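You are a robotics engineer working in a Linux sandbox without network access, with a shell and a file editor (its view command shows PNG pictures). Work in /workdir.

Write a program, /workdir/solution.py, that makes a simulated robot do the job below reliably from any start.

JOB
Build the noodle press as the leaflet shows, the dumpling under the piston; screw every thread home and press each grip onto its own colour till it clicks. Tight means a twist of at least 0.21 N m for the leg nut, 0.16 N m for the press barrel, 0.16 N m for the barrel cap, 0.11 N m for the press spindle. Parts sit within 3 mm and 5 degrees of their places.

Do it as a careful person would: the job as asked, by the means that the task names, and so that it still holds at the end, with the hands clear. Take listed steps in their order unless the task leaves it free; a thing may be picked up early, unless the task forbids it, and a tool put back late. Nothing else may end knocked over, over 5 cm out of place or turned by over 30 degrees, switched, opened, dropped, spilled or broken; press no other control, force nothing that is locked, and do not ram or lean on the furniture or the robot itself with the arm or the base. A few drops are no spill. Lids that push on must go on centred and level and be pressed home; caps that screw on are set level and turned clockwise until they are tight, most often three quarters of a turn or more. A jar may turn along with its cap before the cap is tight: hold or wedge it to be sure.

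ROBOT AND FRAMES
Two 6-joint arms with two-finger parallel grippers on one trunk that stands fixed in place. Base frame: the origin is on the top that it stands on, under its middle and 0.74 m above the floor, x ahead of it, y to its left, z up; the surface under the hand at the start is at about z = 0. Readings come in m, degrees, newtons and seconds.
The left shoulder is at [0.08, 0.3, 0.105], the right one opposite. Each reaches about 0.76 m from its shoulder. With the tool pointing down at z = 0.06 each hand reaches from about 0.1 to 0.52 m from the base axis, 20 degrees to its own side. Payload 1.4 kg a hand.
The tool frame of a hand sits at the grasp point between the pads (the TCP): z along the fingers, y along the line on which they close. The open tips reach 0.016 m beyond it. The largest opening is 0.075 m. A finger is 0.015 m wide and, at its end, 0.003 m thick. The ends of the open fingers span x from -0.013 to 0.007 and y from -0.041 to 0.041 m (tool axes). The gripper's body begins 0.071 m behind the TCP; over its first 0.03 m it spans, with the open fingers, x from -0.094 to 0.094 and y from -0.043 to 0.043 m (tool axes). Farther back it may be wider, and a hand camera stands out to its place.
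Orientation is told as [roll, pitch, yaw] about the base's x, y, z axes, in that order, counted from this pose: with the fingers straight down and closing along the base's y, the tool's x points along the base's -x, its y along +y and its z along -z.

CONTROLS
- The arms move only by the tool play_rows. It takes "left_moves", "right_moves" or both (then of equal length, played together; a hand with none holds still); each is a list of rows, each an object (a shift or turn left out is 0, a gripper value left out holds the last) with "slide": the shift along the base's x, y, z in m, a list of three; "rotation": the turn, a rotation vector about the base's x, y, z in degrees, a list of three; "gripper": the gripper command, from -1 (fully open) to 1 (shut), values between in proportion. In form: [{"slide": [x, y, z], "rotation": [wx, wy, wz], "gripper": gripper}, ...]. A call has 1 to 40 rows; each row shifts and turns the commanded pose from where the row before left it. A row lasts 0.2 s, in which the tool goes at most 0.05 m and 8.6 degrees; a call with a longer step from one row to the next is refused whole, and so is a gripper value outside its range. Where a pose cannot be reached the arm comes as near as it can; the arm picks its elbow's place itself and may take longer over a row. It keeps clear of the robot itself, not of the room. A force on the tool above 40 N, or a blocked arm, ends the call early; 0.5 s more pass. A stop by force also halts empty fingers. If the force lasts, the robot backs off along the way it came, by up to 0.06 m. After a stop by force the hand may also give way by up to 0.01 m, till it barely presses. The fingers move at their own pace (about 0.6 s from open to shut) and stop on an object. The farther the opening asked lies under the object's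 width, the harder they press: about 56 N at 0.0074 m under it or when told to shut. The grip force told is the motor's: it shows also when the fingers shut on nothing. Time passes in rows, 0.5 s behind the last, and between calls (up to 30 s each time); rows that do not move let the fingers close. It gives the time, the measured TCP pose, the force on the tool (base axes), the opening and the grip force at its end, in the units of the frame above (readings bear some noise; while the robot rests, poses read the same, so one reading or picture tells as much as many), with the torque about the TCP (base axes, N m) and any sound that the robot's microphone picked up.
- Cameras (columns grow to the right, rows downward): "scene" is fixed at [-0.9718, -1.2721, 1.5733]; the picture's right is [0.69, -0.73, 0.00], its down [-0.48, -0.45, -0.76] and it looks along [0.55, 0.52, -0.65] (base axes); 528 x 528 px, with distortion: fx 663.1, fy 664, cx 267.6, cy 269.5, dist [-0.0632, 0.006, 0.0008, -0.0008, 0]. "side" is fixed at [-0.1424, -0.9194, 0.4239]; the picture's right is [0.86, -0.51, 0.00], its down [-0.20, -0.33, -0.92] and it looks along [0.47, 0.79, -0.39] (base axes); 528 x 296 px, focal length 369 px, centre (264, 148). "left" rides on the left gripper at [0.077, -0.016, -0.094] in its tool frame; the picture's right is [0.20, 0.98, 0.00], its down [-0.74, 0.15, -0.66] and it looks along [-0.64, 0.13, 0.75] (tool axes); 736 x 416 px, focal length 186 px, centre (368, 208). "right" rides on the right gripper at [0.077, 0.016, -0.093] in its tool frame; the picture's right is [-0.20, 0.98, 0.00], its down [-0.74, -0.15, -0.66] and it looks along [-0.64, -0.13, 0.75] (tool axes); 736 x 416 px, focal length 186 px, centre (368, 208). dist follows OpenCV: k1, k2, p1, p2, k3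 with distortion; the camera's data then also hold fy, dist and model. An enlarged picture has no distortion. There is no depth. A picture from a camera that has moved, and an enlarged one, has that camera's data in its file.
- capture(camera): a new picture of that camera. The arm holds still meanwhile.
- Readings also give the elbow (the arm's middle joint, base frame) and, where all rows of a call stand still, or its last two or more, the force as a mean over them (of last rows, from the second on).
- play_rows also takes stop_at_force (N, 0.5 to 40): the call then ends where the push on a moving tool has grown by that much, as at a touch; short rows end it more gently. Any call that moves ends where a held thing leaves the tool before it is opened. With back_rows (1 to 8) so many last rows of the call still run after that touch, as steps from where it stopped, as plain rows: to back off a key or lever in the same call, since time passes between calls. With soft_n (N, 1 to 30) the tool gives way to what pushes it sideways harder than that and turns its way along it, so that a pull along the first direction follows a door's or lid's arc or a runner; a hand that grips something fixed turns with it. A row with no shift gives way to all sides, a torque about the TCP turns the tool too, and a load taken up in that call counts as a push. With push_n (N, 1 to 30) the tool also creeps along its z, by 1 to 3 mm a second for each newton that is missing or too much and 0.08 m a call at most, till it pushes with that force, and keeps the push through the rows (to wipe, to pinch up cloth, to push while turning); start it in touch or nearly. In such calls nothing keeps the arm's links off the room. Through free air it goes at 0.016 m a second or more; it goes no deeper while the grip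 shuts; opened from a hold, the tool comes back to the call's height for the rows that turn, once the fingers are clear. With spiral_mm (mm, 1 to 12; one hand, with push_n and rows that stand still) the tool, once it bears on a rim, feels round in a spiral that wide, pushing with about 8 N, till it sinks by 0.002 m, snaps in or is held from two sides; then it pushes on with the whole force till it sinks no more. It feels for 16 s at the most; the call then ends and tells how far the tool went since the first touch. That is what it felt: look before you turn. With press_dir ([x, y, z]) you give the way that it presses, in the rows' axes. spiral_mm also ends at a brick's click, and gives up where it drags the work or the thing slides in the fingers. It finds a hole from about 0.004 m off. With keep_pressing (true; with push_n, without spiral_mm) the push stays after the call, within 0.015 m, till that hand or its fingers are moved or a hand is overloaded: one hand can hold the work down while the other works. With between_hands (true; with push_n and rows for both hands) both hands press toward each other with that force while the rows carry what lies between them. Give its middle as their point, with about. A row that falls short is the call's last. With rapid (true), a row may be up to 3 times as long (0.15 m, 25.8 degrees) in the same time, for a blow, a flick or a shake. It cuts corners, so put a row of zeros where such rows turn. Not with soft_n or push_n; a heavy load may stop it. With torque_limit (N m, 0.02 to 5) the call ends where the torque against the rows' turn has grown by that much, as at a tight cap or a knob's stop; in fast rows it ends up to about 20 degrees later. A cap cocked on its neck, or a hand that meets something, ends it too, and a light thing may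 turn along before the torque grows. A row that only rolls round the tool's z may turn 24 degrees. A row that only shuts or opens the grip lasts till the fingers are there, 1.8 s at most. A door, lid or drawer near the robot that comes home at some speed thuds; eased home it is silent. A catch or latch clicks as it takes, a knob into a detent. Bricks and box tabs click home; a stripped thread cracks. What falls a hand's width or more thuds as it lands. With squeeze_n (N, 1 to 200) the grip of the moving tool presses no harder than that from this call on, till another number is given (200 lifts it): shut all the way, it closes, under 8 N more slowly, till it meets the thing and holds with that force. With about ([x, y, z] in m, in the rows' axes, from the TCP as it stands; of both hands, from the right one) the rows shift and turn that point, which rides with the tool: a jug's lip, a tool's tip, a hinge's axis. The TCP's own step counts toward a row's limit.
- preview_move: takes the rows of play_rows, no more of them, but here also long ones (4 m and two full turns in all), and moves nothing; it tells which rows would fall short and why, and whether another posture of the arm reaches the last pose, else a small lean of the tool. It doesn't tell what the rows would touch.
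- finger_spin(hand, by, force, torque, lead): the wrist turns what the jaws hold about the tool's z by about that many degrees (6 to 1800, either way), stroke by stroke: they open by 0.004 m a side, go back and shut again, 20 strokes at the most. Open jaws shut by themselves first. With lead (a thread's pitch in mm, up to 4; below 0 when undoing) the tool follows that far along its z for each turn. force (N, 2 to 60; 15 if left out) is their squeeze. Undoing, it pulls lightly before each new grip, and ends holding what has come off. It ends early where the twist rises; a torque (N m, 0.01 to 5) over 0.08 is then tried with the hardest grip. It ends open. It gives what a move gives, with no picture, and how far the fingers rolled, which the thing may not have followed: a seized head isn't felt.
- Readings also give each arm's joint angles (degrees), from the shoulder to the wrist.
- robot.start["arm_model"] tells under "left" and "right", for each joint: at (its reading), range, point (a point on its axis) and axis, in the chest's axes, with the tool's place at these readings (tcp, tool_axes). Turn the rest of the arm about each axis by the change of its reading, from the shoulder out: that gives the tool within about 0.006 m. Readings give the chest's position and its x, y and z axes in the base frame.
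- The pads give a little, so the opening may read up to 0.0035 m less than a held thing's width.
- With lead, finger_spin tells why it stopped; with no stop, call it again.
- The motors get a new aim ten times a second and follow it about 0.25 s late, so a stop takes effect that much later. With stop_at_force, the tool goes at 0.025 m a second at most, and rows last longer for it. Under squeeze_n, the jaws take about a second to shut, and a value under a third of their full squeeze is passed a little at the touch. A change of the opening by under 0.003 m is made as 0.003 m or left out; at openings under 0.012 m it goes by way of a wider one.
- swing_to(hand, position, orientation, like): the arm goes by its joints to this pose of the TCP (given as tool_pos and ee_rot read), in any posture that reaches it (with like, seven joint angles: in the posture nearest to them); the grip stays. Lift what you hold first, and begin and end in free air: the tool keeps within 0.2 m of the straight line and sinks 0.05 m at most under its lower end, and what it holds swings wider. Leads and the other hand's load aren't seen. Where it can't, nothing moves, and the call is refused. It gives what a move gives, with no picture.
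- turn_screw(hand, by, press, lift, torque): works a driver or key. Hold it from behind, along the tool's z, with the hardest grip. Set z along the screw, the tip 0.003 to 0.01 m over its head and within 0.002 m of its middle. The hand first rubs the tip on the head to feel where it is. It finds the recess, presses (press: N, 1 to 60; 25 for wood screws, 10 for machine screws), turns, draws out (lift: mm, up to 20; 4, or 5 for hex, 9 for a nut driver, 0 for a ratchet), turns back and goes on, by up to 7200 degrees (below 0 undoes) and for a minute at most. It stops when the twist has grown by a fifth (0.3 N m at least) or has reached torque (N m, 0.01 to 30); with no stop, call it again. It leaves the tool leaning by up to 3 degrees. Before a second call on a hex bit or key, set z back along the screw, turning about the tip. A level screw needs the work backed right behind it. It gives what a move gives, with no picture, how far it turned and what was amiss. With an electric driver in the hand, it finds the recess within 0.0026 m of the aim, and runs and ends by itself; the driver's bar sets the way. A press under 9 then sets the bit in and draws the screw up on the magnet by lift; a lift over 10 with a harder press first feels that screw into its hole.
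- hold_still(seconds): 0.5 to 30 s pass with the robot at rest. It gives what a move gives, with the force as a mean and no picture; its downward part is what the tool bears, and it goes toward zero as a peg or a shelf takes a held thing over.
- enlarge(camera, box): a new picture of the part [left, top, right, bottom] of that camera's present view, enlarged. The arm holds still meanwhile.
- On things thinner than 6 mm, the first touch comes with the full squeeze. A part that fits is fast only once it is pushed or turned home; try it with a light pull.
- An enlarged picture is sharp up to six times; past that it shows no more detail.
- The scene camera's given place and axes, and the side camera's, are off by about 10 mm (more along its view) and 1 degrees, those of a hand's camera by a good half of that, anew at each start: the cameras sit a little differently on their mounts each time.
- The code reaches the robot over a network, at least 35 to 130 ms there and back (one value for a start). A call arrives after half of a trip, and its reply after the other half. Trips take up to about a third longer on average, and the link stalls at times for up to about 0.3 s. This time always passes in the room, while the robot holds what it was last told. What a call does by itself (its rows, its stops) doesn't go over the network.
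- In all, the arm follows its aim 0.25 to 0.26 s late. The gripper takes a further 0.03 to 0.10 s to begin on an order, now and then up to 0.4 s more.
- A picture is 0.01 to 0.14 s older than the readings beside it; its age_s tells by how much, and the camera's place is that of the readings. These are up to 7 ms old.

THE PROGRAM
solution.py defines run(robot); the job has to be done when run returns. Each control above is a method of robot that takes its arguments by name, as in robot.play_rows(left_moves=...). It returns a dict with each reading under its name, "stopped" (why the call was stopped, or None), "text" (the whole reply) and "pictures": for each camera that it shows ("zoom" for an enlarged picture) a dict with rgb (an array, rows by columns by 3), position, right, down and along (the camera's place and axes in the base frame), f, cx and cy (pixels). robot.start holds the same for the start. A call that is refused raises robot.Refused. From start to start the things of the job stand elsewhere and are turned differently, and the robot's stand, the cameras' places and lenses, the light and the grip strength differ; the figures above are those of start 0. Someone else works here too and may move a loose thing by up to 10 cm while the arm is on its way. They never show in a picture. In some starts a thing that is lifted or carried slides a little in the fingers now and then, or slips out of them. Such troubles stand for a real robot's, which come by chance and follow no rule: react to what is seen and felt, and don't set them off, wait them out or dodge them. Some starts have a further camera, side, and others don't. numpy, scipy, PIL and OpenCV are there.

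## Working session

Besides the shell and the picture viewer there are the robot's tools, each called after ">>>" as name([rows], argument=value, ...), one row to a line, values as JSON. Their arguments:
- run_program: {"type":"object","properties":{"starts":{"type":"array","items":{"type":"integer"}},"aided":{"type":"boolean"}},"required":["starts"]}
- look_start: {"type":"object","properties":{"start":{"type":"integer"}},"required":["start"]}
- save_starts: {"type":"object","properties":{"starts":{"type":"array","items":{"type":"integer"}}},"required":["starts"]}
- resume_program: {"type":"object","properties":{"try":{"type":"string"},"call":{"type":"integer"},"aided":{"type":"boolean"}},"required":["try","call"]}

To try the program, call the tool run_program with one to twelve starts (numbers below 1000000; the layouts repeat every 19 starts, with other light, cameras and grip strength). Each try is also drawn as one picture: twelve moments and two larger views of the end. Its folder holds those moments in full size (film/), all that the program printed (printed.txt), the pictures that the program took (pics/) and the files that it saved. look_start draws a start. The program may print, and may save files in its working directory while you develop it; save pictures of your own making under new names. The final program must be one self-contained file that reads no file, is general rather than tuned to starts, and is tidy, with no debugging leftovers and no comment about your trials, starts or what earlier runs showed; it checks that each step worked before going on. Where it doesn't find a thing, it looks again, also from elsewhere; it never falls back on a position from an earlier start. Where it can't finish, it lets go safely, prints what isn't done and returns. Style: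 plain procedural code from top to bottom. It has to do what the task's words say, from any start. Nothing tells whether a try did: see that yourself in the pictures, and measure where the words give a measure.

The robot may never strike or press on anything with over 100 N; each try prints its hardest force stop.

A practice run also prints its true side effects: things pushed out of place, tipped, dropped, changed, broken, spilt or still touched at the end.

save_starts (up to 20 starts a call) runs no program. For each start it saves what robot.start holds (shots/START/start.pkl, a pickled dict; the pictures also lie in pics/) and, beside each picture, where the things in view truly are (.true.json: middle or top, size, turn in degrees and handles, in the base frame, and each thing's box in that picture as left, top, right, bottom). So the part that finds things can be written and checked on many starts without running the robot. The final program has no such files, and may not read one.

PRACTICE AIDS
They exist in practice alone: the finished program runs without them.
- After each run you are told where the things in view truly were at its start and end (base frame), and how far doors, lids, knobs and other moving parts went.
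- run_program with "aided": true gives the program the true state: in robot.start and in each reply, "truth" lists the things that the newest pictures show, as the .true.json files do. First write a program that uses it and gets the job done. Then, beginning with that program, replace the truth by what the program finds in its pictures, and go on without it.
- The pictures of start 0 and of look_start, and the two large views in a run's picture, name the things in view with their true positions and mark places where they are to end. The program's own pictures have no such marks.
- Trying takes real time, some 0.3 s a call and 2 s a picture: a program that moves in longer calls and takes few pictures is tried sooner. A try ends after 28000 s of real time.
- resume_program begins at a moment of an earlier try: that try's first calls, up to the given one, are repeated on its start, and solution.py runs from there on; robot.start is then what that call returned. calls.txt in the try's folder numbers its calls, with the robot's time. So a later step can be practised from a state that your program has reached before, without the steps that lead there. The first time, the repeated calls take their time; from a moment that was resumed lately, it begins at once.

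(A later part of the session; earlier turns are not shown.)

```bash
cd /workdir; cat src/p4_sight.py src/p5_motion.py
```

```text
# ---------------------------------------------------------------- fitting parts to pictures

EDGE_WAYS = 8


def hues(rgb):
    """For each pixel: how much redder than green, greener than blue and how bright it is."""
    red, green, blue = np.moveaxis(np.log(cv2.GaussianBlur(rgb, (0, 0), 0.8).astype(np.float32) + 6), -1, 0)
    return np.dstack([red - green, green - blue, (red + green + blue) / 3])


def colour_masks(rgb, table):
    warm, yellow, bright = np.moveaxis(hues(rgb) - table, -1, 0)
    red, green = (warm > 0.35) & (yellow < 0.08), warm < -0.3
    brown = (warm > 0.3) & (yellow < 1.3 * warm) & ~red
    brass = (yellow > 0.4) & ~brown & ~green
    strong = red | green | brown | brass
    dark = (bright < -0.7) & (yellow < 0) & ~strong
    return {"red": red, "green": green, "brown": brown, "brass": brass, "dark": dark, "warm": red | brown | brass,
            "pale": ((yellow < -0.08) | dark | (bright > 0.3)) & ~strong, "shiny": red | brown | brass | (bright < -1.2)}


def prepare(side, shot):
    """A picture with its colours and, for each direction, the distance from every pixel to an edge that runs so."""
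    image = cv2.GaussianBlur(np.log(shot["rgb"].astype(np.float32) + 25), (0, 0), 0.8)
    dx, dy = (cv2.Sobel(image, cv2.CV_32F, *order, scale=1 / 8) for order in ((1, 0), (0, 1)))
    xx, xy, yy = ((a * b).mean(axis=2) for a, b in ((dx, dx), (dx, dy), (dy, dy)))
    strength, angle = np.sqrt(xx + yy), 0.5 * np.arctan2(2 * xy, xx - yy)
    faint = max(0.012, 2.5 * np.median(strength))
    gradient = [(1000 * strength * f(angle)).astype(np.int16) for f in (np.cos, np.sin)]
    edges = cv2.Canny(*gradient, 1000 * faint, 1500 * faint, L2gradient=True) > 0
    distances = []
    for way in np.arange(EDGE_WAYS) * np.pi / EDGE_WAYS:
        runs_so = edges & (np.cos(2 * (angle - way)) > 0.7)
        distances.append(cv2.distanceTransform((~runs_so).astype(np.uint8), cv2.DIST_L2, 3))
    return {"side": side, "rgb": shot["rgb"], "image": image, "faint": faint, "distances": np.array(distances),
            "f": shot["f"], "centre": np.array([shot["cx"], shot["cy"]]) - 0.5, "size": np.array(image.shape[1::-1]),
            "masks": colour_masks(shot["rgb"], arms[side]["table"])}


def pixels_of(picture, seen):
    """Where points given in the camera's frame show."""
    return picture["f"] * seen[..., :2] / np.maximum(seen[..., 2:], 1e-3) + picture["centre"]


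def inside(picture, pixels, border=3):
    return ((pixels > border) & (pixels < picture["size"] - 1 - border)).all(axis=-1)


def hidden_by_robot(side, eye, points):
    hidden = np.zeros(len(points), bool)
    for arm in SIDES:
        balls = arm_balls(arm, arms[arm]["joints"], arms[arm]["gap"])[2 * len(FINGER_BALLS):]
        hidden |= behind_balls(balls[length(balls[:, :3] - eye) > balls[:, 3] + 0.03], eye, points)
        for mirror in (1, -1):
            into = pose([0, -arms[arm]["gap"] / 2, 0]) @ np.diag([1, mirror, 1, 1]) @ inverse(where(arm))
            start = apply(into, eye)
            hidden |= behind_solid(FINGER, start, apply(into, points) - start, 0.995, 1.0 * MM)
    return hidden


def hidden_by_parts(eye, points, skip=()):
    hidden = np.zeros(len(points), bool)
    for name, model in parts.items():
        frame = where(name)
        ball = np.r_[apply(frame, model["middle"]), model["radius"]]
        behind = behind_balls(ball[None], eye, eye + 9 * (points - eye)) & ~hidden
        if name not in skip and behind.any():
            hidden[behind] = behind_part(model, apply(inverse(frame), eye), apply(inverse(frame), points[behind]))
    return hidden


def visible_edges(name, picture):
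    frame, camera = where(name), where(picture["side"] + " camera")
    samples, numbers = outline(parts[name], apply(inverse(frame), camera[:3, 3]))
    points = apply(frame, samples[:, :3])
    shown = inside(picture, pixels_of(picture, apply(inverse(camera), points)))
    if shown.any():
        shown[shown] = ~(hidden_by_robot(picture["side"], camera[:3, 3], points[shown])
                         | hidden_by_parts(camera[:3, 3], points[shown]))
    return samples[shown], np.unique(numbers[shown], return_inverse=True)[1]


def project_edges(picture, frame, samples):
    """The samples' pixels, normals, spacing, pixels a metre, and how they move along the normals with the pose."""
    seen, steps = apply(frame, samples[:, :3]), samples[:, 3:] @ frame[:3, :3].T
    slants, scale = seen[:, :2] / seen[:, 2:], picture["f"] / seen[:, 2]
    steps = (steps[:, :2] - slants * steps[:, 2:]) * scale[:, None]
    spacing = length(steps) + 1e-9
    normals = np.c_[-steps[:, 1], steps[:, 0]] / spacing[:, None]
    pushes = (np.c_[normals, -(normals * slants).sum(axis=1)] * scale[:, None]) @ frame[:3, :3]
    return pixels_of(picture, seen), normals, spacing, scale, np.c_[pushes, np.cross(samples[:, :3], pushes)]


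def spots_of(picture, pixels):
    spots = np.clip(np.round(pixels).astype(int), 0, picture["size"] - 1)
    return spots[..., 1], spots[..., 0]


def colour_distances(picture, colour):
    """How far each pixel lies off that colour; pale things mirror the room, so any colour may be theirs."""
    if colour == "pale":
        return np.zeros(picture["size"][::-1], np.float32)
    mask = picture["masks"][{"green": "green", "dark": "pale", "brass": "shiny"}.get(colour, "warm")]
    return np.maximum(cv2.distanceTransform((~mask).astype(np.uint8), cv2.DIST_L2, 3) - 2, 0)


def edge_distances(picture, pixels, normals, off_colour):
    ways = np.round(np.arctan2(normals[:, 1], normals[:, 0]) * EDGE_WAYS / np.pi).astype(int) % EDGE_WAYS
    spots = spots_of(picture, pixels)
    return np.where(inside(picture, pixels, 0), picture["distances"][(ways, *spots)] + off_colour[spots], 99)


def nearest_edges(picture, pixels, normals, width):
    """The offset along each normal to the likeliest edge, and that edge's strength."""
    offsets = np.arange(-int(2.5 * width) - 3, int(2.5 * width) + 4)
    profiles = 0
    for aside in (-1.2, 0, 1.2):
        spots = (pixels + aside * normals[:, ::-1] * [1, -1])[:, None] + offsets[:, None] * normals[:, None]
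        profiles = profiles + cv2.remap(picture["image"], spots.astype(np.float32), None, cv2.INTER_LINEAR,
                                        borderMode=cv2.BORDER_REPLICATE) / 3
    slopes = np.sqrt((((profiles[:, 2:] - profiles[:, :-2]) / 2) ** 2).mean(axis=2))
    before, peak, after = slopes[:, :-2], slopes[:, 1:-1], slopes[:, 2:]
    real = (peak >= before) & (peak > after) & (peak > 0.7 * picture["faint"])
    scores = real * np.minimum(peak, 0.08) ** 0.7 * np.exp(-0.5 * (offsets[2:-2] / width) ** 2)
    best = np.arange(len(pixels)), scores.argmax(axis=1)
    shift = 0.5 * (before - after)[best] / np.minimum((before - 2 * peak + after)[best], -1e-9)
    return offsets[2:-2][best[1]] + np.clip(shift, -0.5, 0.5), (peak * real)[best]


def search_edges(picture, frame, samples, root, off_colour):
    """The pose, as a multiple of its spread, that lays most samples on edges."""
    samples = samples[::1 + len(samples) // 160]
    _, normals, spacing, scale, moves = project_edges(picture, frame, samples)
    weights = np.minimum(spacing, 6) / np.minimum(spacing, 6).sum()
    finest = max(1.0, 0.15 * MM * scale.mean())
    best, width = np.zeros(6), 1.5 * np.eye(6)
    for _ in range(12):
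        reach = np.sqrt(weights @ length(moves @ root @ width) ** 2)
        if reach < finest:
            break
        tries = best + np.vstack([np.zeros(6), chance.normal(size=(500, 6))]) @ width.T
        pixels = pixels_of(picture, apply(frame @ nudge(tries @ root.T), samples[:, :3]))
        near = max(finest, reach / 6)
        scores = 1 / (1 + (edge_distances(picture, pixels, normals, off_colour) / near) ** 2) @ weights
        scores -= 0.5 * (off_colour[spots_of(picture, pixels)] > near) @ weights + 0.004 * length(tries) ** 2
        elite = tries[np.argsort(-scores)[:20]]
        best = elite[0]
        width = np.linalg.cholesky(0.7 * np.cov(elite.T) + 0.08 * width @ width.T)
    return best


def fit(name, picture):
    """Fits a part's edges to the picture within its present doubt; None where too little of it shows."""
    camera = picture["side"] + " camera"
    samples, numbers = visible_edges(name, picture)
    if len(samples) < 20:
        return None
    frame, rows = inverse(where(camera)) @ where(name), relative_sensitivity(name, camera)
    if np.minimum(project_edges(picture, frame, samples)[2], 6).sum() < 50:
        return None
    blur = 0.05 * MM + 0.1 * length(frame[:3, 3]) / picture["f"]
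    floor = np.repeat([blur, blur / parts[name]["radius"]], 3)
    depth = np.r_[inverse(frame)[:3, 3] - parts[name]["middle"], 0, 0, 0] * 0.25 * MM / parts[name]["girth"]
    root = np.linalg.cholesky(rows @ belief["cover"] @ rows.T + np.diag(floor**2) + np.outer(depth, depth))
    off_colour = colour_distances(picture, parts[name]["colour"])
    found = np.r_[search_edges(picture, frame, samples, root, off_colour), np.zeros(numbers.max() + 1)]
    for width in (3.0, 2.2, 1.7, 1.3, 1.3):
        pixels, normals, spacing, scale, moves = project_edges(picture, frame @ nudge(root @ found[:6]), samples)
        near = max(1.0, 0.17 * MM * scale.mean())
        offsets, strengths = nearest_edges(picture, pixels, normals, width * near)
        strengths *= off_colour[spots_of(picture, pixels + offsets[:, None] * normals)] < near
        biases = np.eye(numbers.max() + 1)[numbers] * (0.15 * MM * scale + 0.1)[:, None]
        misses = offsets - biases @ found[6:]
        shown = np.minimum(spacing, 6) * inside(picture, pixels)
        weights = shown / 6 * np.minimum(strengths / 0.05, 1) / (1 + (misses / (0.5 * width * near)) ** 2) ** 2
        design = np.c_[moves @ root, biases]
        weighted = design.T * weights / (0.6 * near) ** 2
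        cover = np.linalg.inv(weighted @ design + np.eye(len(found)))
        found = cover @ weighted @ (misses + design @ found)
    match = shown @ ((strengths > picture["faint"]) & (np.abs(offsets) < 1.2 * near)) / (shown.sum() + 1e-9)
    return {"match": match, "surprise": length(found[:6]), "extent": shown.sum(), "change": root @ found[:6],
            "update": (rows, root, found[:6], cover[:6, :6])}


def best_fit(name, picture, tries=3):
    return max(filter(None, (fit(name, picture) for _ in range(tries))), key=lambda result: result["match"], default=None)


def fit_loosely(name, picture, deviations):
    """A fit that allows for the part having shifted; its "loosened" tells the doubt that it needs."""
    before = belief["cover"].copy()
    doubt(name, deviations, where(name)[:3, :3].T)
    result = best_fit(name, picture, 2)
    loosened, belief["cover"] = belief["cover"], before
    return result and result | {"loosened": loosened}


def track(name, picture):
    """Corrects the belief by one part in one picture and tells how well it matched; None if it doesn't show."""
    if name == "dumpling" and belief["parent"][name]:
        return None
    unsure = deviations_of(name, picture["side"] + " camera")[:3].max() > 2 * MM
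    result = best_fit(name, picture, 4 if unsure else 1)
    if result is None:
        return None
    if (result["match"] < 0.6 or result["surprise"] > 4.5) and result["extent"] > 150:
        loose = fit_loosely(name, picture, spread(3, 0.3, 0.3, 1.5) if belief["parent"][name] is None else spread(2, 2, 2, 2))
        needed = result["match"] + (0.15 if result["surprise"] < 4.5 else -0.03)
        if loose and loose["match"] > max(needed, 0.5):
            result, belief["cover"] = loose, loose["loosened"]
    if result["match"] > (0.4 if result["extent"] > 200 else 0.6) and result["surprise"] < 5.5:
        absorb(*result["update"])
    return result["match"]


def track_all(picture, first=()):
    """Tracks the named parts, then the others from the largest in the picture down."""
    eye = where(picture["side"] + " camera")[:3, 3]
    others = [name for name in parts if parts[name]["edges"] and name not in first]
    others.sort(key=lambda name: (name in ("leaflet", "rack"), length(middle_of(name) - eye) / parts[name]["radius"]))
    return {name: track(name, picture) for name in [*first, *others]}


# ---------------------------------------------------------------- moving

TRAVEL_ROOM = 0.018
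rig = {}


class Trouble(Exception):
    """A step did not go as planned."""


def read_tool(reply, side):
    axes = Rotation.from_euler("xyz", reply[side + "_ee_rot"], degrees=True).as_matrix()
    return pose(reply[side + "_tool_pos"] - ROOT[side], axes) @ DOWNWARD


def note_reading(reply):
    for side in SIDES:
        arms[side]["read"] = read_tool(reply, side)
        arms[side]["gap"] = reply[side + "_finger_gap"]
        arms[side]["grip"] = reply[side + "_finger_force"]
        arms[side]["force"] = np.array(reply[side + "_wrist_force"])
        arms[side]["twist"] = reply[side + "_ft_torque"][2]
        note_joints(side, solve_chain(arms[side]["read"]))


def order(control, **arguments):
    """Calls one of the robot's controls, and notices when a part has left a hand."""
    reply = getattr(rig["robot"], control)(**arguments)
    if "left_tool_pos" in reply:
        note_reading(reply)
        for side in SIDES:
            for name in held_by(side):
                if arms[side]["gap"] < 0.35 * arms[side]["held width"]:
                    lose(name)
                    raise Trouble("it slipped out of the hand")
    return reply


def lose(name):
    """Forgets a part, but for where it was last."""
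    rig["last seen"][name] = where(name)
    del parts[name]


def held_by(side):
    return [name for name in parts if belief["parent"][name] == side]


def rows_along(tools):
    return [{"slide": (last[:3, 3] - first[:3, 3]).tolist(),
             "rotation": (turn_vector(last[:3, :3] @ first[:3, :3].T) / DEG).tolist()} for first, last in zip(tools, tools[1:])]


def rows_through(side, tools, pace):
    """Rows along a fine path of read poses, at that share of the full speed, easing in and out."""
    tools = np.concatenate([arms[side]["read"][None], tools])
    steps = twist_of(inverse(tools[:-1]) @ tools[1:])
    efforts = np.r_[0, np.cumsum(np.maximum(length(steps[:, :3]) / 0.048, length(steps[:, 3:]) / (8.3 * DEG)) + 1e-9)]
    count = int(np.ceil(efforts[-1] / pace + (1 if efforts[-1] > 0.6 * pace else 0)))
    shares = np.r_[0.5, np.ones(count - 2), 0.5] if count > 1 else np.ones(1)
    marks = np.interp(np.cumsum(shares) / shares.sum() * efforts[-1], efforts, np.arange(len(tools)))
    indices = np.minimum(marks.astype(int), len(steps) - 1)
    return rows_along([tools[0], *tools[indices] @ nudge((marks - indices)[:, None] * steps[indices])])


def grip_row(gap):
    return {"gripper": float(np.clip(1 - 2 * gap / WIDEST, -1, 1))}


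def play(side, joints, pace=1.0, rest=1, gap=None, **options):
    """Sets the fingers' gap, if given, and sends the arm through these joint readings; tells why it was stopped."""
    tools = chain(np.atleast_2d(joints))[:, 6]
    if np.isnan(tools).any():
        return "out of reach"
    rows = ([] if gap is None else [grip_row(gap)]) + rows_through(side, tools, pace) + [{"slide": [0, 0, 0]}] * rest
    for first in range(0, len(rows), 40):
        stopped = order("play_rows", **{side + "_moves": rows[first:first + 40]}, rapid=bool(pace > 1), **options)["stopped"]
        if stopped:
            return stopped
    return None


def slide_to(side, tool, pace=0.5, **options):
    """Takes the tool straight to a true pose."""
    return play(side, joints_for(side, between(where(side), tool, np.linspace(0, 1, 13)[1:])), pace, **options)


def read_way(side, way):
    """A true direction as the arm's readings count it."""
    here, there = chain(joints_for(side, pose(np.outer([0, 0.004], way)) @ where(side)))[:, 6, :3, 3]
    return np.nan_to_num((there - here) / length(there - here), nan=0.0).tolist()


def push(side, way, force, seconds, **options):
    """Feels its way along a direction till it bears with that force."""
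    rows = [{"slide": [0, 0, 0]}] * min(40, round(seconds / 0.2))
    return order("play_rows", **{side + "_moves": rows}, push_n=force, press_dir=read_way(side, way), **options)


def set_gap(side, gap, **options):
    return order("play_rows", **{side + "_moves": [grip_row(gap)]}, **options)


def clearance(side, joints, gap, load=None, skip=()):
    """The least distance between the arm, with a load of balls in its tool's frame, and anything else."""
    reachable = joint_room(joints) > 0
    result = np.full(reachable.shape, -1.0)
    if not reachable.any():
        return result
    balls = arm_balls(side, joints[reachable], gap, links=(3, 2, 1))
    hand = len(hand_balls(gap))
    if load is not None:
        balls = np.concatenate([moved_balls(true_chain(side, joints[reachable])[:, 6], load), balls], axis=1)
        hand += len(load)
    centres, radii = balls[..., :3], balls[..., 3]
    wall = where("leaflet")[0, 3] + 0.19 if "leaflet" in parts else 0.45 + 0.55 * centres[..., 2]
    gaps = np.minimum(centres[..., 2] - rig["floor"], wall - centres[..., 0])
    for name, model in parts.items():
        if name not in skip and belief["parent"][name] != side:
            frame = where(name)
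            near = length(centres - apply(frame, model["middle"])) < model["radius"] + radii + 0.035
            if near.any():
                gaps[near] = np.minimum(gaps[near], distance_to(model, apply(inverse(frame), centres[near])))
    other = arm_balls(OTHER[side], arms[OTHER[side]]["joints"], arms[OTHER[side]]["gap"])
    other = other[other[:, 3] > 0.004]
    for ball in other[(length(other[:, None, :3] - centres[:, ::8].reshape(-1, 3)) < 0.2).any(axis=1)]:
        gaps = np.minimum(gaps, length(centres - ball[:3]) - ball[3] - 0.02)
    own = true_chain(side, joints[reachable])
    for link, link_balls in ((0, ARM_BALLS[0]), (1, ARM_BALLS[1][:3])):
        for ball in np.moveaxis(moved_balls(own[:, link], link_balls), 1, 0):
            gaps[:, :hand] = np.minimum(gaps[:, :hand], length(centres[:, :hand] - ball[:, None, :3]) - ball[:, 3:])
    result[reachable] = np.minimum((gaps - radii).min(axis=1), 0.035)
    return result


def refused_rows(side, joints):
    """The steps between these joint readings at which the robot, which keeps clear of itself, would fall short."""
    tools = true_chain(side, joints)[:, 6]
    if length(tools[:, None, :2, 3] - [ROOT[side][:2], (0, 0)]).min() > 0.21:
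        return []
    text = order("preview_move", **{side + "_moves": rows_along(chain(joints)[:, 6])})["text"]
    refused = re.search(r"fall short: row ([\d, ]+)", text)
    return [int(row) for row in re.findall(r"\d+", refused.group(1))] if refused else []


def permitted(side, tools, gap):
    """Whether the hand may go to these poses, as far as that can be told from where it is."""
    if length(tools[:, None, :2, 3] - [ROOT[side][:2], (0, 0)]).min() > 0.21:
        return True
    if abs(arms[side]["gap"] - gap) > 2 * MM and not held_by(side):
        set_gap(side, gap, squeeze_n=200)
    goals = joints_for(side, tools)
    rows = refused_rows(side, np.vstack([np.linspace(arms[side]["joints"], goals[0], 8), goals[1:]])) or [0]
    too_far_to_tell = rows[0] < 7 and abs(arms[side]["joints"][0] - goals[0, 0]) > 25 * DEG
    return rows[-1] < 7 or too_far_to_tell


def load_balls(name, in_hand):
    samples = np.vstack(parts[name]["edges"])[::8, :3]
    points = apply(in_hand, np.vstack([parts[name]["corners"][::2], samples]))
    return np.c_[points, np.zeros(len(points))]


def load_of(side):
    return load_balls(held_by(side)[0], belief["value"][held_by(side)[0]]) if held_by(side) else None


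def joint_line(first, last):
    return np.linspace(first, last, 2 + int(length((last - first) * [1, 1, 1, 0.6, 0.6, 0.4]) / 0.025))


def room_at(side, joints):
    """The clearance of the arm with its present grip and load."""
    return clearance(side, np.clip(joints, JOINT_LOW + 1e-3, JOINT_HIGH - 1e-3), arms[side]["gap"], load_of(side))


def way_out(side, joints):
    """Joint readings close by, with more room, that the arm can go to straight from these."""
    for _ in range(3):
        room = room_at(side, joints[None])[0]
        if room > 0.7 * TRAVEL_ROOM:
            return
        twists = chance.normal(size=(200, 6)) * [0.012, 0.008, 0.012, 0.15, 0.15, 0.05] + [0, 0, -0.022, 0, 0, 0]
        ends = joints_for(side, true_chain(side, joints)[6] @ nudge(twists))
        ends = ends[joint_room(ends) > DEG]
        rooms = room_at(side, np.linspace(joints, ends, 7)[1:])
        worth = np.where(rooms.min(axis=0) > min(room, 3 * MM) - MM, rooms[-1] + 2 * rooms.min(axis=0), -1)
        if not len(ends) or worth.max() == -1:
            return
        joints = ends[worth.argmax()]
        yield joints


def get_clear(side):
    for joints in way_out(side, arms[side]["joints"]):
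        play(side, joint_line(arms[side]["joints"], joints)[1:], 0.5, rest=0)


def free_ways(side, start, goal, detours=120):
    """Ways to the goal that touch nothing known, as their corners in joint readings, the shortest first."""
    ends = np.array([start, goal])
    slack = room_at(side, ends) - MM

    def free(first, last):
        joints = joint_line(first, last)
        needed = np.minimum(TRAVEL_ROOM, (slack + 0.03 * length(joints[:, None] - ends)).min(axis=1))
        return all((room_at(side, joints[some]) >= needed[some]).all() for some in (slice(None, None, 5), slice(None)))

    if free(start, goal):
        yield [start, goal]
    vias = chance.normal(size=(4 * detours, 6)) * [0.25, 0.35, 0.35, 0.4, 0.3, 0.3] + [0, -0.3, -0.1, 0, 0, 0]
    vias = vias * chance.uniform(0.2, 1.5, (len(vias), 1)) + start + (goal - start) * chance.uniform(-0.1, 1.1, (len(vias), 1))
    vias = vias[(joint_room(vias) > 4 * DEG) & (room_at(side, vias) > TRAVEL_ROOM + 0.005)]
    from_start, to_goal = [], []
    for via in vias[np.argsort(length(vias - start) + length(vias - goal))][:detours]:
        leaves, arrives = free(start, via), free(via, goal)
        if leaves and arrives:
            yield [start, via, goal]
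        pairs = [(via, late) for late in to_goal[-3:] if leaves] + [(early, via) for early in from_start[-3:] if arrives]
        yield from ([start, early, late, goal] for early, late in pairs if not (leaves and arrives) and free(early, late))
        from_start += [via] * leaves
        to_goal += [via] * arrives


def ways_to(side, goal):
    """The straight way if it is free, then ways that first leave and last enter any narrow place."""
    start = arms[side]["joints"]
    yield from free_ways(side, start, goal, 0)
    for _ in range(2):
        out, into = [start, *way_out(side, start)], [goal, *way_out(side, goal)]
        for _, corners in zip(range(12), free_ways(side, out[-1], into[-1])):
            yield out[:-1] + corners + into[-2::-1]


def travel(side, goal):
    """Takes the arm around all known things to these joint readings; tells whether it arrived."""
    for corners in ways_to(side, goal) if joint_room(goal) > 0 else ():
        legs = list(zip(corners, corners[1:]))
        steps = [np.linspace(*leg, 1 + min(12, 40 // len(legs)))[1:] for leg in legs]
        if not refused_rows(side, np.vstack([corners[0], *steps])):
            stopped = any(play(side, joint_line(*leg)[1:], 0.75 if held_by(side) else 1.0, rest=0) for leg in legs)
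            return not stopped and length(arms[side]["joints"] - goal) < 6 * DEG
    return False


def come_to(side, tool):
    """Travels to a true pose in a narrow place, the last of the way slowly; tells whether it arrived."""
    goal = joints_for(side, tool)
    way = [goal, *way_out(side, goal)] if joint_room(goal) > 0 else [goal]
    return travel(side, way.pop()) and not any(
        play(side, joint_line(arms[side]["joints"], joints)[1:], 0.4, rest=0) for joints in way[::-1])
```

```bash
cd /workdir; cat src/p6_finding.py
```

```text
# ---------------------------------------------------------------- looking and finding

LOOSE_PARTS = ("base", "rack", "plate", "dish", "barrel", "cap", "die", "piston", "dumpling",
               "nut 1", "nut 2", "nut 3", "red grip", "green grip")
FIRST_LOOKS = ((38, 0.24, 0.21, 14, 0), (0, 0.24, 0.21, 14, 0), (60, 0.19, 0.17, 6, 15), (20, 0.33, 0.2, 16, 50))
WIDE = {"f": 186, "centre": np.array([367.5, 207.5]), "size": np.array([736, 416])}
LEAFLET_PLACES = np.stack(np.meshgrid(np.arange(0.42, 0.66, 0.008), np.arange(-0.5, 0.5, 0.008), 0), axis=-1).reshape(-1, 3)


def photograph(side):
    shot = order("capture", camera=side)["pictures"][side]
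    if "table" not in arms[side]:
        arms[side]["table"] = table_colour(side, shot)
    return prepare(side, shot)


def close_up(side, points, margin=1.25):
    """An enlarged picture that holds these world points; None where they are out of view."""
    seen = apply(inverse(where(side + " camera")), points)
    pixels = np.clip(pixels_of(WIDE, seen[seen[:, 2] > 0.02]), -40, WIDE["size"] + 40)
    if not inside(WIDE, pixels).any():
        return None
    low, high = pixels.min(axis=0), pixels.max(axis=0)
    half = WIDE["size"] / 2 * np.clip(margin * ((high - low) / WIDE["size"]).max(), 1 / 6, 0.9)
    centre = np.clip((low + high) / 2, half, WIDE["size"] - half)
    box = [int(value) for value in np.r_[centre - half, centre + half]]
    return prepare(side, order("enlarge", camera=side, box=box)["pictures"]["zoom"])


def corners_of(name):
    return apply(where(name), parts[name]["corners"])


def ground_under(side, f, centre, pixels, height=0.0):
    """Where the rays through these pixels meet a level plane; far away for those that don't."""
    camera = where(side + " camera")
    rays = np.concatenate([(pixels - centre) / f, np.ones(pixels.shape[:-1] + (1,))], axis=-1) @ camera[:3, :3].T
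    return camera[:3, 3] + rays * (camera[2, 3] - height) / np.maximum(-rays[..., 2:], 0.05)


def in_work_area(points):
    return (points[..., 0] > -0.1) & (points[..., 0] < 0.68) & (np.abs(points[..., 1]) < 0.8)


def coarse_pixels(rgb):
    rows, columns = np.mgrid[2:rgb.shape[0]:4, 2:rgb.shape[1]:4]
    return np.dstack([columns, rows])


def table_colour(side, shot):
    pixels = coarse_pixels(shot["rgb"]).reshape(-1, 2)
    ground = ground_under(side, shot["f"], np.array([shot["cx"], shot["cy"]]), pixels)
    colours = hues(shot["rgb"])[pixels[:, 1], pixels[:, 0]]
    colours = colours[(ground[:, 0] > 0.1) & (ground[:, 0] < 0.45) & (np.abs(ground[:, 1]) < 0.45)]
    return np.median(colours[colours[:, 2] > np.percentile(colours[:, 2], 90) - 0.6], axis=0)


def open_view(picture, skip=()):
    """The pixels that show neither the robot nor a known part."""
    side, pixels = picture["side"], coarse_pixels(picture["rgb"])
    ground = ground_under(side, picture["f"], picture["centre"], pixels.reshape(-1, 2), -0.002)
    eye = where(side + " camera")[:3, 3]
    covered = hidden_by_robot(side, eye, ground) | hidden_by_parts(eye, ground, skip)
    covered = cv2.resize(covered.reshape(pixels.shape[:2]).astype(np.uint8), picture["size"], interpolation=cv2.INTER_NEAREST)
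    return cv2.dilate(covered, np.ones((5, 5))) == 0


def silhouette(model, frame, picture):
    mask = np.zeros(picture["size"][::-1], np.uint8)
    seen = inverse(where(picture["side"] + " camera")) @ frame
    for hull in model["hulls"]:
        pixels = np.clip(pixels_of(picture, apply(seen, hull)), -4000, 4000)
        cv2.fillConvexPoly(mask, cv2.convexHull((pixels * 4).astype(np.int32)), 1, shift=2)
    return mask


def resting_poses(name, fallen):
    """The ways in which a part can lie on a level top, with the middle of the part over the origin."""
    model = SHAPES[kind_of(name)]
    tips = [90] if "grip" in name else [0]
    if fallen and name not in ("base", "rack"):
        tips = [0, 180] if name in ("plate", "dish") else [90] if name == "spindle" else [0, 90, 180]
    poses = []
    for tip in tips:
        frame = spin(0, tip * DEG) @ pose(-model["middle"])
        frame = raised(-apply(frame, model["corners"])[:, 2].min()) @ frame
        period = 360 if tip == 90 else 360 / model["repeats"] if model["repeats"] else 1
        poses += [(tip, spin(2, yaw * DEG) @ frame) for yaw in np.arange(0, period, 15)]
    return poses


def match_blob(name, picture, blob, view, fallen):
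    """How well the part's outline can cover a blob of pixels, and the pose at which it does."""
    model, side = SHAPES[kind_of(name)], picture["side"]
    moments = cv2.moments(blob, True)
    middle = np.array([moments["m10"], moments["m01"]]) / moments["m00"]
    best = (0.0, None, 0)
    for tip, frame in resting_poses(name, fallen):
        height = apply(frame, model["middle"])[2]
        ground = ground_under(side, picture["f"], picture["centre"], middle, height)
        frame, overlap = pose(ground - height * UP) @ frame, 0.0
        for _ in range(3):
            drawn = silhouette(model, frame, picture) & view
            own = cv2.moments(drawn, True)
            if not 0.4 < own["m00"] / moments["m00"] < 3:
                break
            shared = cv2.countNonZero(drawn & blob)
            overlap = shared / (own["m00"] + moments["m00"] - shared)
            best = max(best, (overlap, frame, tip), key=lambda one: one[0])
            own_middle = np.array([own["m10"], own["m01"]]) / own["m00"]
            frame = pose(ground - ground_under(side, picture["f"], picture["centre"], own_middle, height)) @ frame
    return best


def blobs_of(picture, colour, view):
    mask = picture["masks"]["warm" if colour == "red" else colour].astype(np.uint8) & view
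    mask = cv2.morphologyEx(cv2.morphologyEx(mask, cv2.MORPH_CLOSE, np.ones((3, 3))), cv2.MORPH_OPEN, np.ones((3, 3)))
    for contour in cv2.findContours(mask, cv2.RETR_EXTERNAL, cv2.CHAIN_APPROX_SIMPLE)[0]:
        ground = ground_under(picture["side"], picture["f"], picture["centre"], contour[:, 0].mean(axis=0), 0.015)
        near = length(ground - where(picture["side"] + " camera")[:3, 3]) < 0.6
        if cv2.contourArea(contour) > 25 and near and in_work_area(ground) and ("leaflet" in parts or ground[0] < 0.44):
            blob = cv2.drawContours(np.zeros_like(mask), [contour], 0, 1, -1) & view
            if picture["masks"][colour][blob > 0].mean() > 0.4:
                yield blob


def try_part(name, frame, tip, picture, fallen):
    """Fits a part that is not yet known, starting at a guessed pose, and leaves the belief as it was."""
    before = belief["cover"].copy()
    add_part(name, frame, FIXED)
    sideways = 3 + 40 * parts[name]["radius"] + deviations_of(name, picture["side"] + " camera")[:3].max() / MM
    uneven = (6, 6) if fallen else (1.5, 5) if name == "dumpling" else (0.05, 0.05)
    doubt(name, spread(sideways, *uneven, 7), frame[:3, :3].T)
    result = best_fit(name, picture, 2)
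    result = result and result | {"name": name, "frame": frame, "loosened": belief["cover"]}
    del parts[name]
    belief["cover"] = before
    return result


def adopt(results):
    """Takes in the best of the tried parts if it matches well enough."""
    best = max(filter(None, results), key=lambda result: result["match"], default=None)
    if not best or best["match"] < 0.55 or best["extent"] < 250:
        return False
    add_part(best["name"], best["frame"], FIXED)
    belief["cover"] = best["loosened"]
    absorb(*best["update"])
    return True


def spot_parts(picture, wanted, fallen=False):
    """Looks for these parts by colour and outline, and takes in those that a close-up bears out."""
    side = picture["side"]
    for colour in ("dark", "brown", "red", "brass", "green", "pale"):
        missing = [name for name in wanted if name not in parts and SHAPES[kind_of(name)]["colour"] == colour]
        view = open_view(picture).astype(np.uint8) if missing else None
        for blob in blobs_of(picture, colour, view) if missing else ():
            names = {kind_of(name): name for name in missing[::-1] if name not in parts}.values()
            guesses = [(name, *match_blob(name, picture, blob, view, fallen)) for name in names]
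            guesses = [guess for guess in guesses if guess[1] > 0.45]
            if not guesses:
                continue
            name, _, frame, _ = max(guesses, key=lambda guess: guess[1])
            zoomed = close_up(side, apply(frame, SHAPES[kind_of(name)]["corners"]), 1.5) or picture
            results = []
            for name, _, frame, tip in guesses:
                middle = pose(apply(frame, SHAPES[kind_of(name)]["middle"]))
                for yaw in (0, np.pi) if tip == 90 or name == "rack" else (0,):
                    results.append(try_part(name, middle @ spin(2, yaw) @ inverse(middle) @ frame, tip, zoomed, fallen))
            adopt(results)


def vote_for_leaflet(picture):
    """The leaflet stands where a sheet of its size is full of lines and has bare surroundings."""
    across, up = np.meshgrid(np.linspace(-0.235, 0.235, 17), np.linspace(-0.07, 1.07, 11))
    on_sheet = ((np.abs(across) < 0.21) & (up > 0) & (up < 1)).ravel()
    sheet = np.dstack([np.where(up > 0, 0.157, 0.3) * up, across, 0.266 * np.maximum(up, 0)]).reshape(-1, 3)
    seen = apply(inverse(where(picture["side"] + " camera")), LEAFLET_PLACES[:, None] + sheet)
    pixels = pixels_of(picture, seen)
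    spots = spots_of(picture, pixels)
    busy = picture["distances"].min(axis=0)[spots] < 0.011 * picture["f"] / seen[..., 2]
    shown = inside(picture, pixels) & open_view(picture)[spots]
    rig["votes"] = rig.get("votes", 0) + (shown * np.where(on_sheet, busy - 0.5, 0.4 - 1.2 * busy)).sum(axis=1)


def place_leaflet():
    if "leaflet" not in parts and np.max(rig.get("votes", 0)) > 100:
        add_part("leaflet", pose(LEAFLET_PLACES[np.argmax(rig["votes"])]), spread(6, 1, 0.5, 1))


def fill_rack(picture):
    """Finds the legs and the spindle in the rack, whichever way round the rack and the spindle's bar stand."""
    if "rack" not in parts or "spindle" in parts or rig.get("rack filled"):
        return
    zoomed = close_up(picture["side"], np.vstack([corners_of("rack"), corners_of("rack") + 0.08 * UP]), 1.1) or picture
    rack = belief["value"]["rack"]
    guesses = [(way, way @ pose([0, RACK_SLOTS[3] * MM, 6 * MM]) @ bar)
               for way in rack @ spin(2, np.array([0, np.pi])) for bar in spin(2, np.array([0, np.pi]))]
    scores = [pin_colours(zoomed, spindle) for _, spindle in guesses]
    if max(scores) > 1.0:
        way, spindle = guesses[np.argmax(scores)]
        believe("rack", way, spread(2, 0.05, 0.05, 1))
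        add_part("spindle", inverse(way) @ spindle, spread(1, 0.2, 1, 2), "rack")
        for number, y in enumerate(RACK_SLOTS[:3], 1):
            add_part(f"leg {number}", pose([0, y * MM, 6 * MM]), spread(1, 0.2, 0.3, 2), "rack")
        rig["rack filled"] = True
        track_all(zoomed, ["rack"])


def pin_colours(picture, spindle):
    """From 0 to 2: how much red and green shows where a spindle at this pose has its red and its green pin."""
    total = 0.0
    for colour, x in PIN_X.items():
        seen = apply(inverse(where(picture["side"] + " camera")) @ spindle, np.array([(x, 0, z) for z in range(62, 78)]) * MM)
        pixels = pixels_of(picture, seen)
        off = cv2.distanceTransform((~picture["masks"][colour]).astype(np.uint8), cv2.DIST_L2, 3)[spots_of(picture, pixels)]
        total += np.mean(inside(picture, pixels) & (off < 4 * MM * picture["f"] / seen[:, 2]))
    return total


def note_mat(picture):
    """Keeps the green places on the table in mind, so as to set nothing down on the mat."""
    pixels = coarse_pixels(picture["rgb"])[picture["masks"]["green"][2::4, 2::4] & open_view(picture)[2::4, 2::4]]
    ground = ground_under(picture["side"], picture["f"], picture["centre"], pixels)
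    near = length(ground - where(picture["side"] + " camera")[:3, 3]) < 0.55
    rig["mat"] = np.unique(np.vstack([rig["mat"], ground[near].round(2)]), axis=0)


def look_round(side, wanted, fallen=False):
    """One wide picture: corrects the belief and looks for what is missing."""
    picture = photograph(side)
    for name, match in track_all(picture).items():
        if match is not None and belief["parent"][name] is None and name not in ("base", "rack", "leaflet"):
            rig["misses"][name] = rig["misses"].get(name, 0) + 1 if match < 0.3 else 0
            if rig["misses"][name] > 1:
                rig["misses"][name] = 0
                lose(name)
    if "leaflet" not in parts:
        vote_for_leaflet(picture)
        place_leaflet()
    spot_parts(picture, wanted, fallen)
    fill_rack(picture)
    note_mat(picture)
    return picture


def posture(side, swing, reach, height, tilt, roll):
    """Joint readings for a tool swung inward, reaching out, tilted outward and rolled inward by so much."""
    inward = -DEG if side == "left" else DEG
    tool = pose(ROOT[side] * [1, 1, 0]) @ spin(2, swing * inward) @ pose([reach, 0, height])
    return joints_for(side, tool @ spin(1, -tilt * DEG) @ spin(2, roll * inward) @ DOWNWARD)


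def park(side):
    """Swings an arm out of the other's way."""
    home = posture(side, -60, 0.22, 0.24, 22, 0)
    return length(arms[side]["joints"] - home) < 6 * DEG or travel(side, home)


def viewpoints(side, target, distances, elevations=(35, 85)):
    """Joint readings, with room around the arm, at which its camera sees the target clear of its fingers."""
    def some(low, high):
        return chance.uniform(low, high, 5000)

    eyes = pose(target) @ spin(2, some(-np.pi, np.pi)) @ spin(1, (90 - some(*elevations)) * DEG) @ raised(some(*distances))
    cameras = eyes @ DOWNWARD @ spin(2, some(-np.pi, np.pi)) @ spin(0, -some(14, 28) * DEG) @ spin(1, some(-20, 20) * DEG)
    joints = joints_for(side, cameras @ inverse(belief["value"][side + " camera"]))
    joints = joints[joint_room(joints) > 4 * DEG][:300]
    return joints[room_at(side, joints) > TRAVEL_ROOM + 0.007]


def glimpse_base(side):
    """Takes the base for the dark blob that fits it best, as a rough first guess."""
    picture = photograph(side)
    view = open_view(picture).astype(np.uint8)
    guesses = [match_blob("base", picture, blob, view, False)[:2] for blob in blobs_of(picture, "dark", view)
               if blob.sum() > 1500]
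    overlap, frame = max(guesses, key=lambda guess: guess[0], default=(0, None))
    return frame if overlap > 0.6 else None


def find_base():
    """Looks about until it has the base in a close view, and tells which arm saw it."""
    for view in FIRST_LOOKS:
        for side in SIDES:
            park(OTHER[side])
            rough = glimpse_base(side) if travel(side, posture(side, *view)) else None
            if rough is None:
                continue
            side = "left" if rough[1, 3] > 0 else "right"
            park(OTHER[side])
            choices = viewpoints(side, rough[:3, 3], (0.24, 0.32), (50, 85))
            if not len(choices) or not travel(side, choices[np.argmin(length(choices[:, 4:]))]):
                continue
            rough = glimpse_base(side)
            if rough is not None:
                picture = close_up(side, apply(rough, SHAPES["base"]["corners"]), 1.3)
                results = [try_part("base", rough @ spin(2, yaw * DEG), 0, picture, False) for yaw in range(0, 120, 12)]
                if adopt(results):
                    return side
    raise RuntimeError("the base was not found")


def calibrate(side):
    """Learns an arm's errors by looking at the base from postures that differ as much as they can."""
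    park(OTHER[side])
    choices = np.vstack([viewpoints(side, middle_of("base"), (0.2, 0.42), (30, 85)) for _ in range(2)])
    choices = choices[(np.abs(choices[:, 4]) < 45 * DEG) & (np.abs(choices[:, 5]) < 95 * DEG)]
    seen = []
    for number in range(8):
        if not len(choices):
            break
        if number:
            apart = length(choices[:, None] - np.array(seen)).min(axis=1)
            index = np.argmin(np.abs(apart - 0.3 * number))
        else:
            index = np.argmin(length(choices - arms[side]["joints"]) if "table" in arms[side] else length(choices[:, 4:]))
        seen.append(choices[index])
        if travel(side, choices[index]):
            wide = photograph(side)
            zoomed = close_up(side, corners_of("base"), 1.2) or wide
            for picture in (wide, zoomed):
                if number == 0:
                    doubt_arm(side)
                    doubt("base", spread(40, 0, 0, 4) * (not arms[OTHER[side]].get("calibrated")))
                track("base", picture)
            vote_for_leaflet(wide)
    arms[side]["calibrated"] = True


def well_seen(side, joints, cells):
    """Which places on the table the camera sees near, steeply and clear of the fingers at these joint readings."""
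    cameras = true_chain(side, joints)[..., 6, :, :] @ belief["value"][side + " camera"]
    seen = apply(inverse(cameras), cells)
    pixels = pixels_of(WIDE, seen)
    clear = inside(WIDE, pixels, 25) & (pixels[..., 1] < 165 + 0.5 * np.maximum(np.abs(pixels[..., 0] - 368) - 110, 0))
    return clear * np.clip((cameras[..., 2:3, 3] / length(seen) - 0.45) / 0.25, 0, 1)


def explore(wanted, centre, reach, fallen=False):
    """Looks over the table, first within that reach of the centre, till all the wanted parts are found."""
    cells = np.stack(np.meshgrid(np.arange(-0.04, 0.66, 0.04), np.arange(-0.76, 0.78, 0.04), 0), axis=-1).reshape(-1, 3)
    worth = 1 / (1 + (length(cells - centre) / reach) ** 6)
    if "leaflet" in parts:
        worth *= distance_to(parts["leaflet"], apply(inverse(where("leaflet")), cells + 0.01 * UP)) > 0
    side = "left" if centre[1] > 0 else "right"
    for _ in range(40):
        if all(name in parts for name in wanted):
            return True
        crowd = (length(cells[:, None] - cells) < 0.12) @ worth * chance.uniform(0.7, 1, len(cells))
        target = cells[np.argmax(crowd * worth * np.where((cells[:, 1] > 0) == (side == "left"), 2, 1))]
        if abs(target[1]) > 0.06 or chance.random() < 0.3:
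            side = "left" if target[1] > 0 else "right"
        park(OTHER[side])
        choices = viewpoints(side, target, (0.2, 0.4), (40, 88))
        if len(choices):
            gains = well_seen(side, choices, cells) @ worth / (1 + 0.3 * length(choices - arms[side]["joints"]))
            if travel(side, choices[np.argmax(gains)]):
                look_round(side, [name for name in wanted if fallen or name in LOOSE_PARTS], fallen)
                eye = where(side + " camera")[:3, 3]
                worth *= 1 - 0.8 * well_seen(side, arms[side]["joints"], cells) * ~hidden_by_parts(eye, cells)
        worth[length(cells - target) < 0.06] *= 0.5
    return all(name in parts for name in wanted)


def wake(robot):
    """Takes the first readings and lifts both hands above everything that stands on the table."""
    rig.update({"robot": robot, "floor": 0.1, "unrest": 0.0, "done": [], "misses": {}, "last seen": {}, "mat": np.zeros((0, 3))})
    for side in SIDES:
        doubt_arm(side)
    note_reading(robot.start)
    add_part("pole", pose(-ROOT["left"]), FIXED, "left root")
    for number, side in enumerate(SIDES, 1):
        add_part(f"mount {number}", raised(-ROOT[side][2]), FIXED, side + " root")
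    for side in SIDES:
        swing = arms[side]["joints"][0] / DEG * (-1 if side == "left" else 1)
        play(side, joint_line(arms[side]["joints"], posture(side, swing, 0.3, 0.2, 15, 0))[1:])


def take_stock():
    """Calibrates both arms and finds every part."""
    side = find_base()
    calibrate(side)
    calibrate(OTHER[side])
    place_leaflet()
    explore(LOOSE_PARTS + ("spindle",), middle_of("base") + [0.05, 0, 0], 0.45)
    rig["floor"] = 0.0
```

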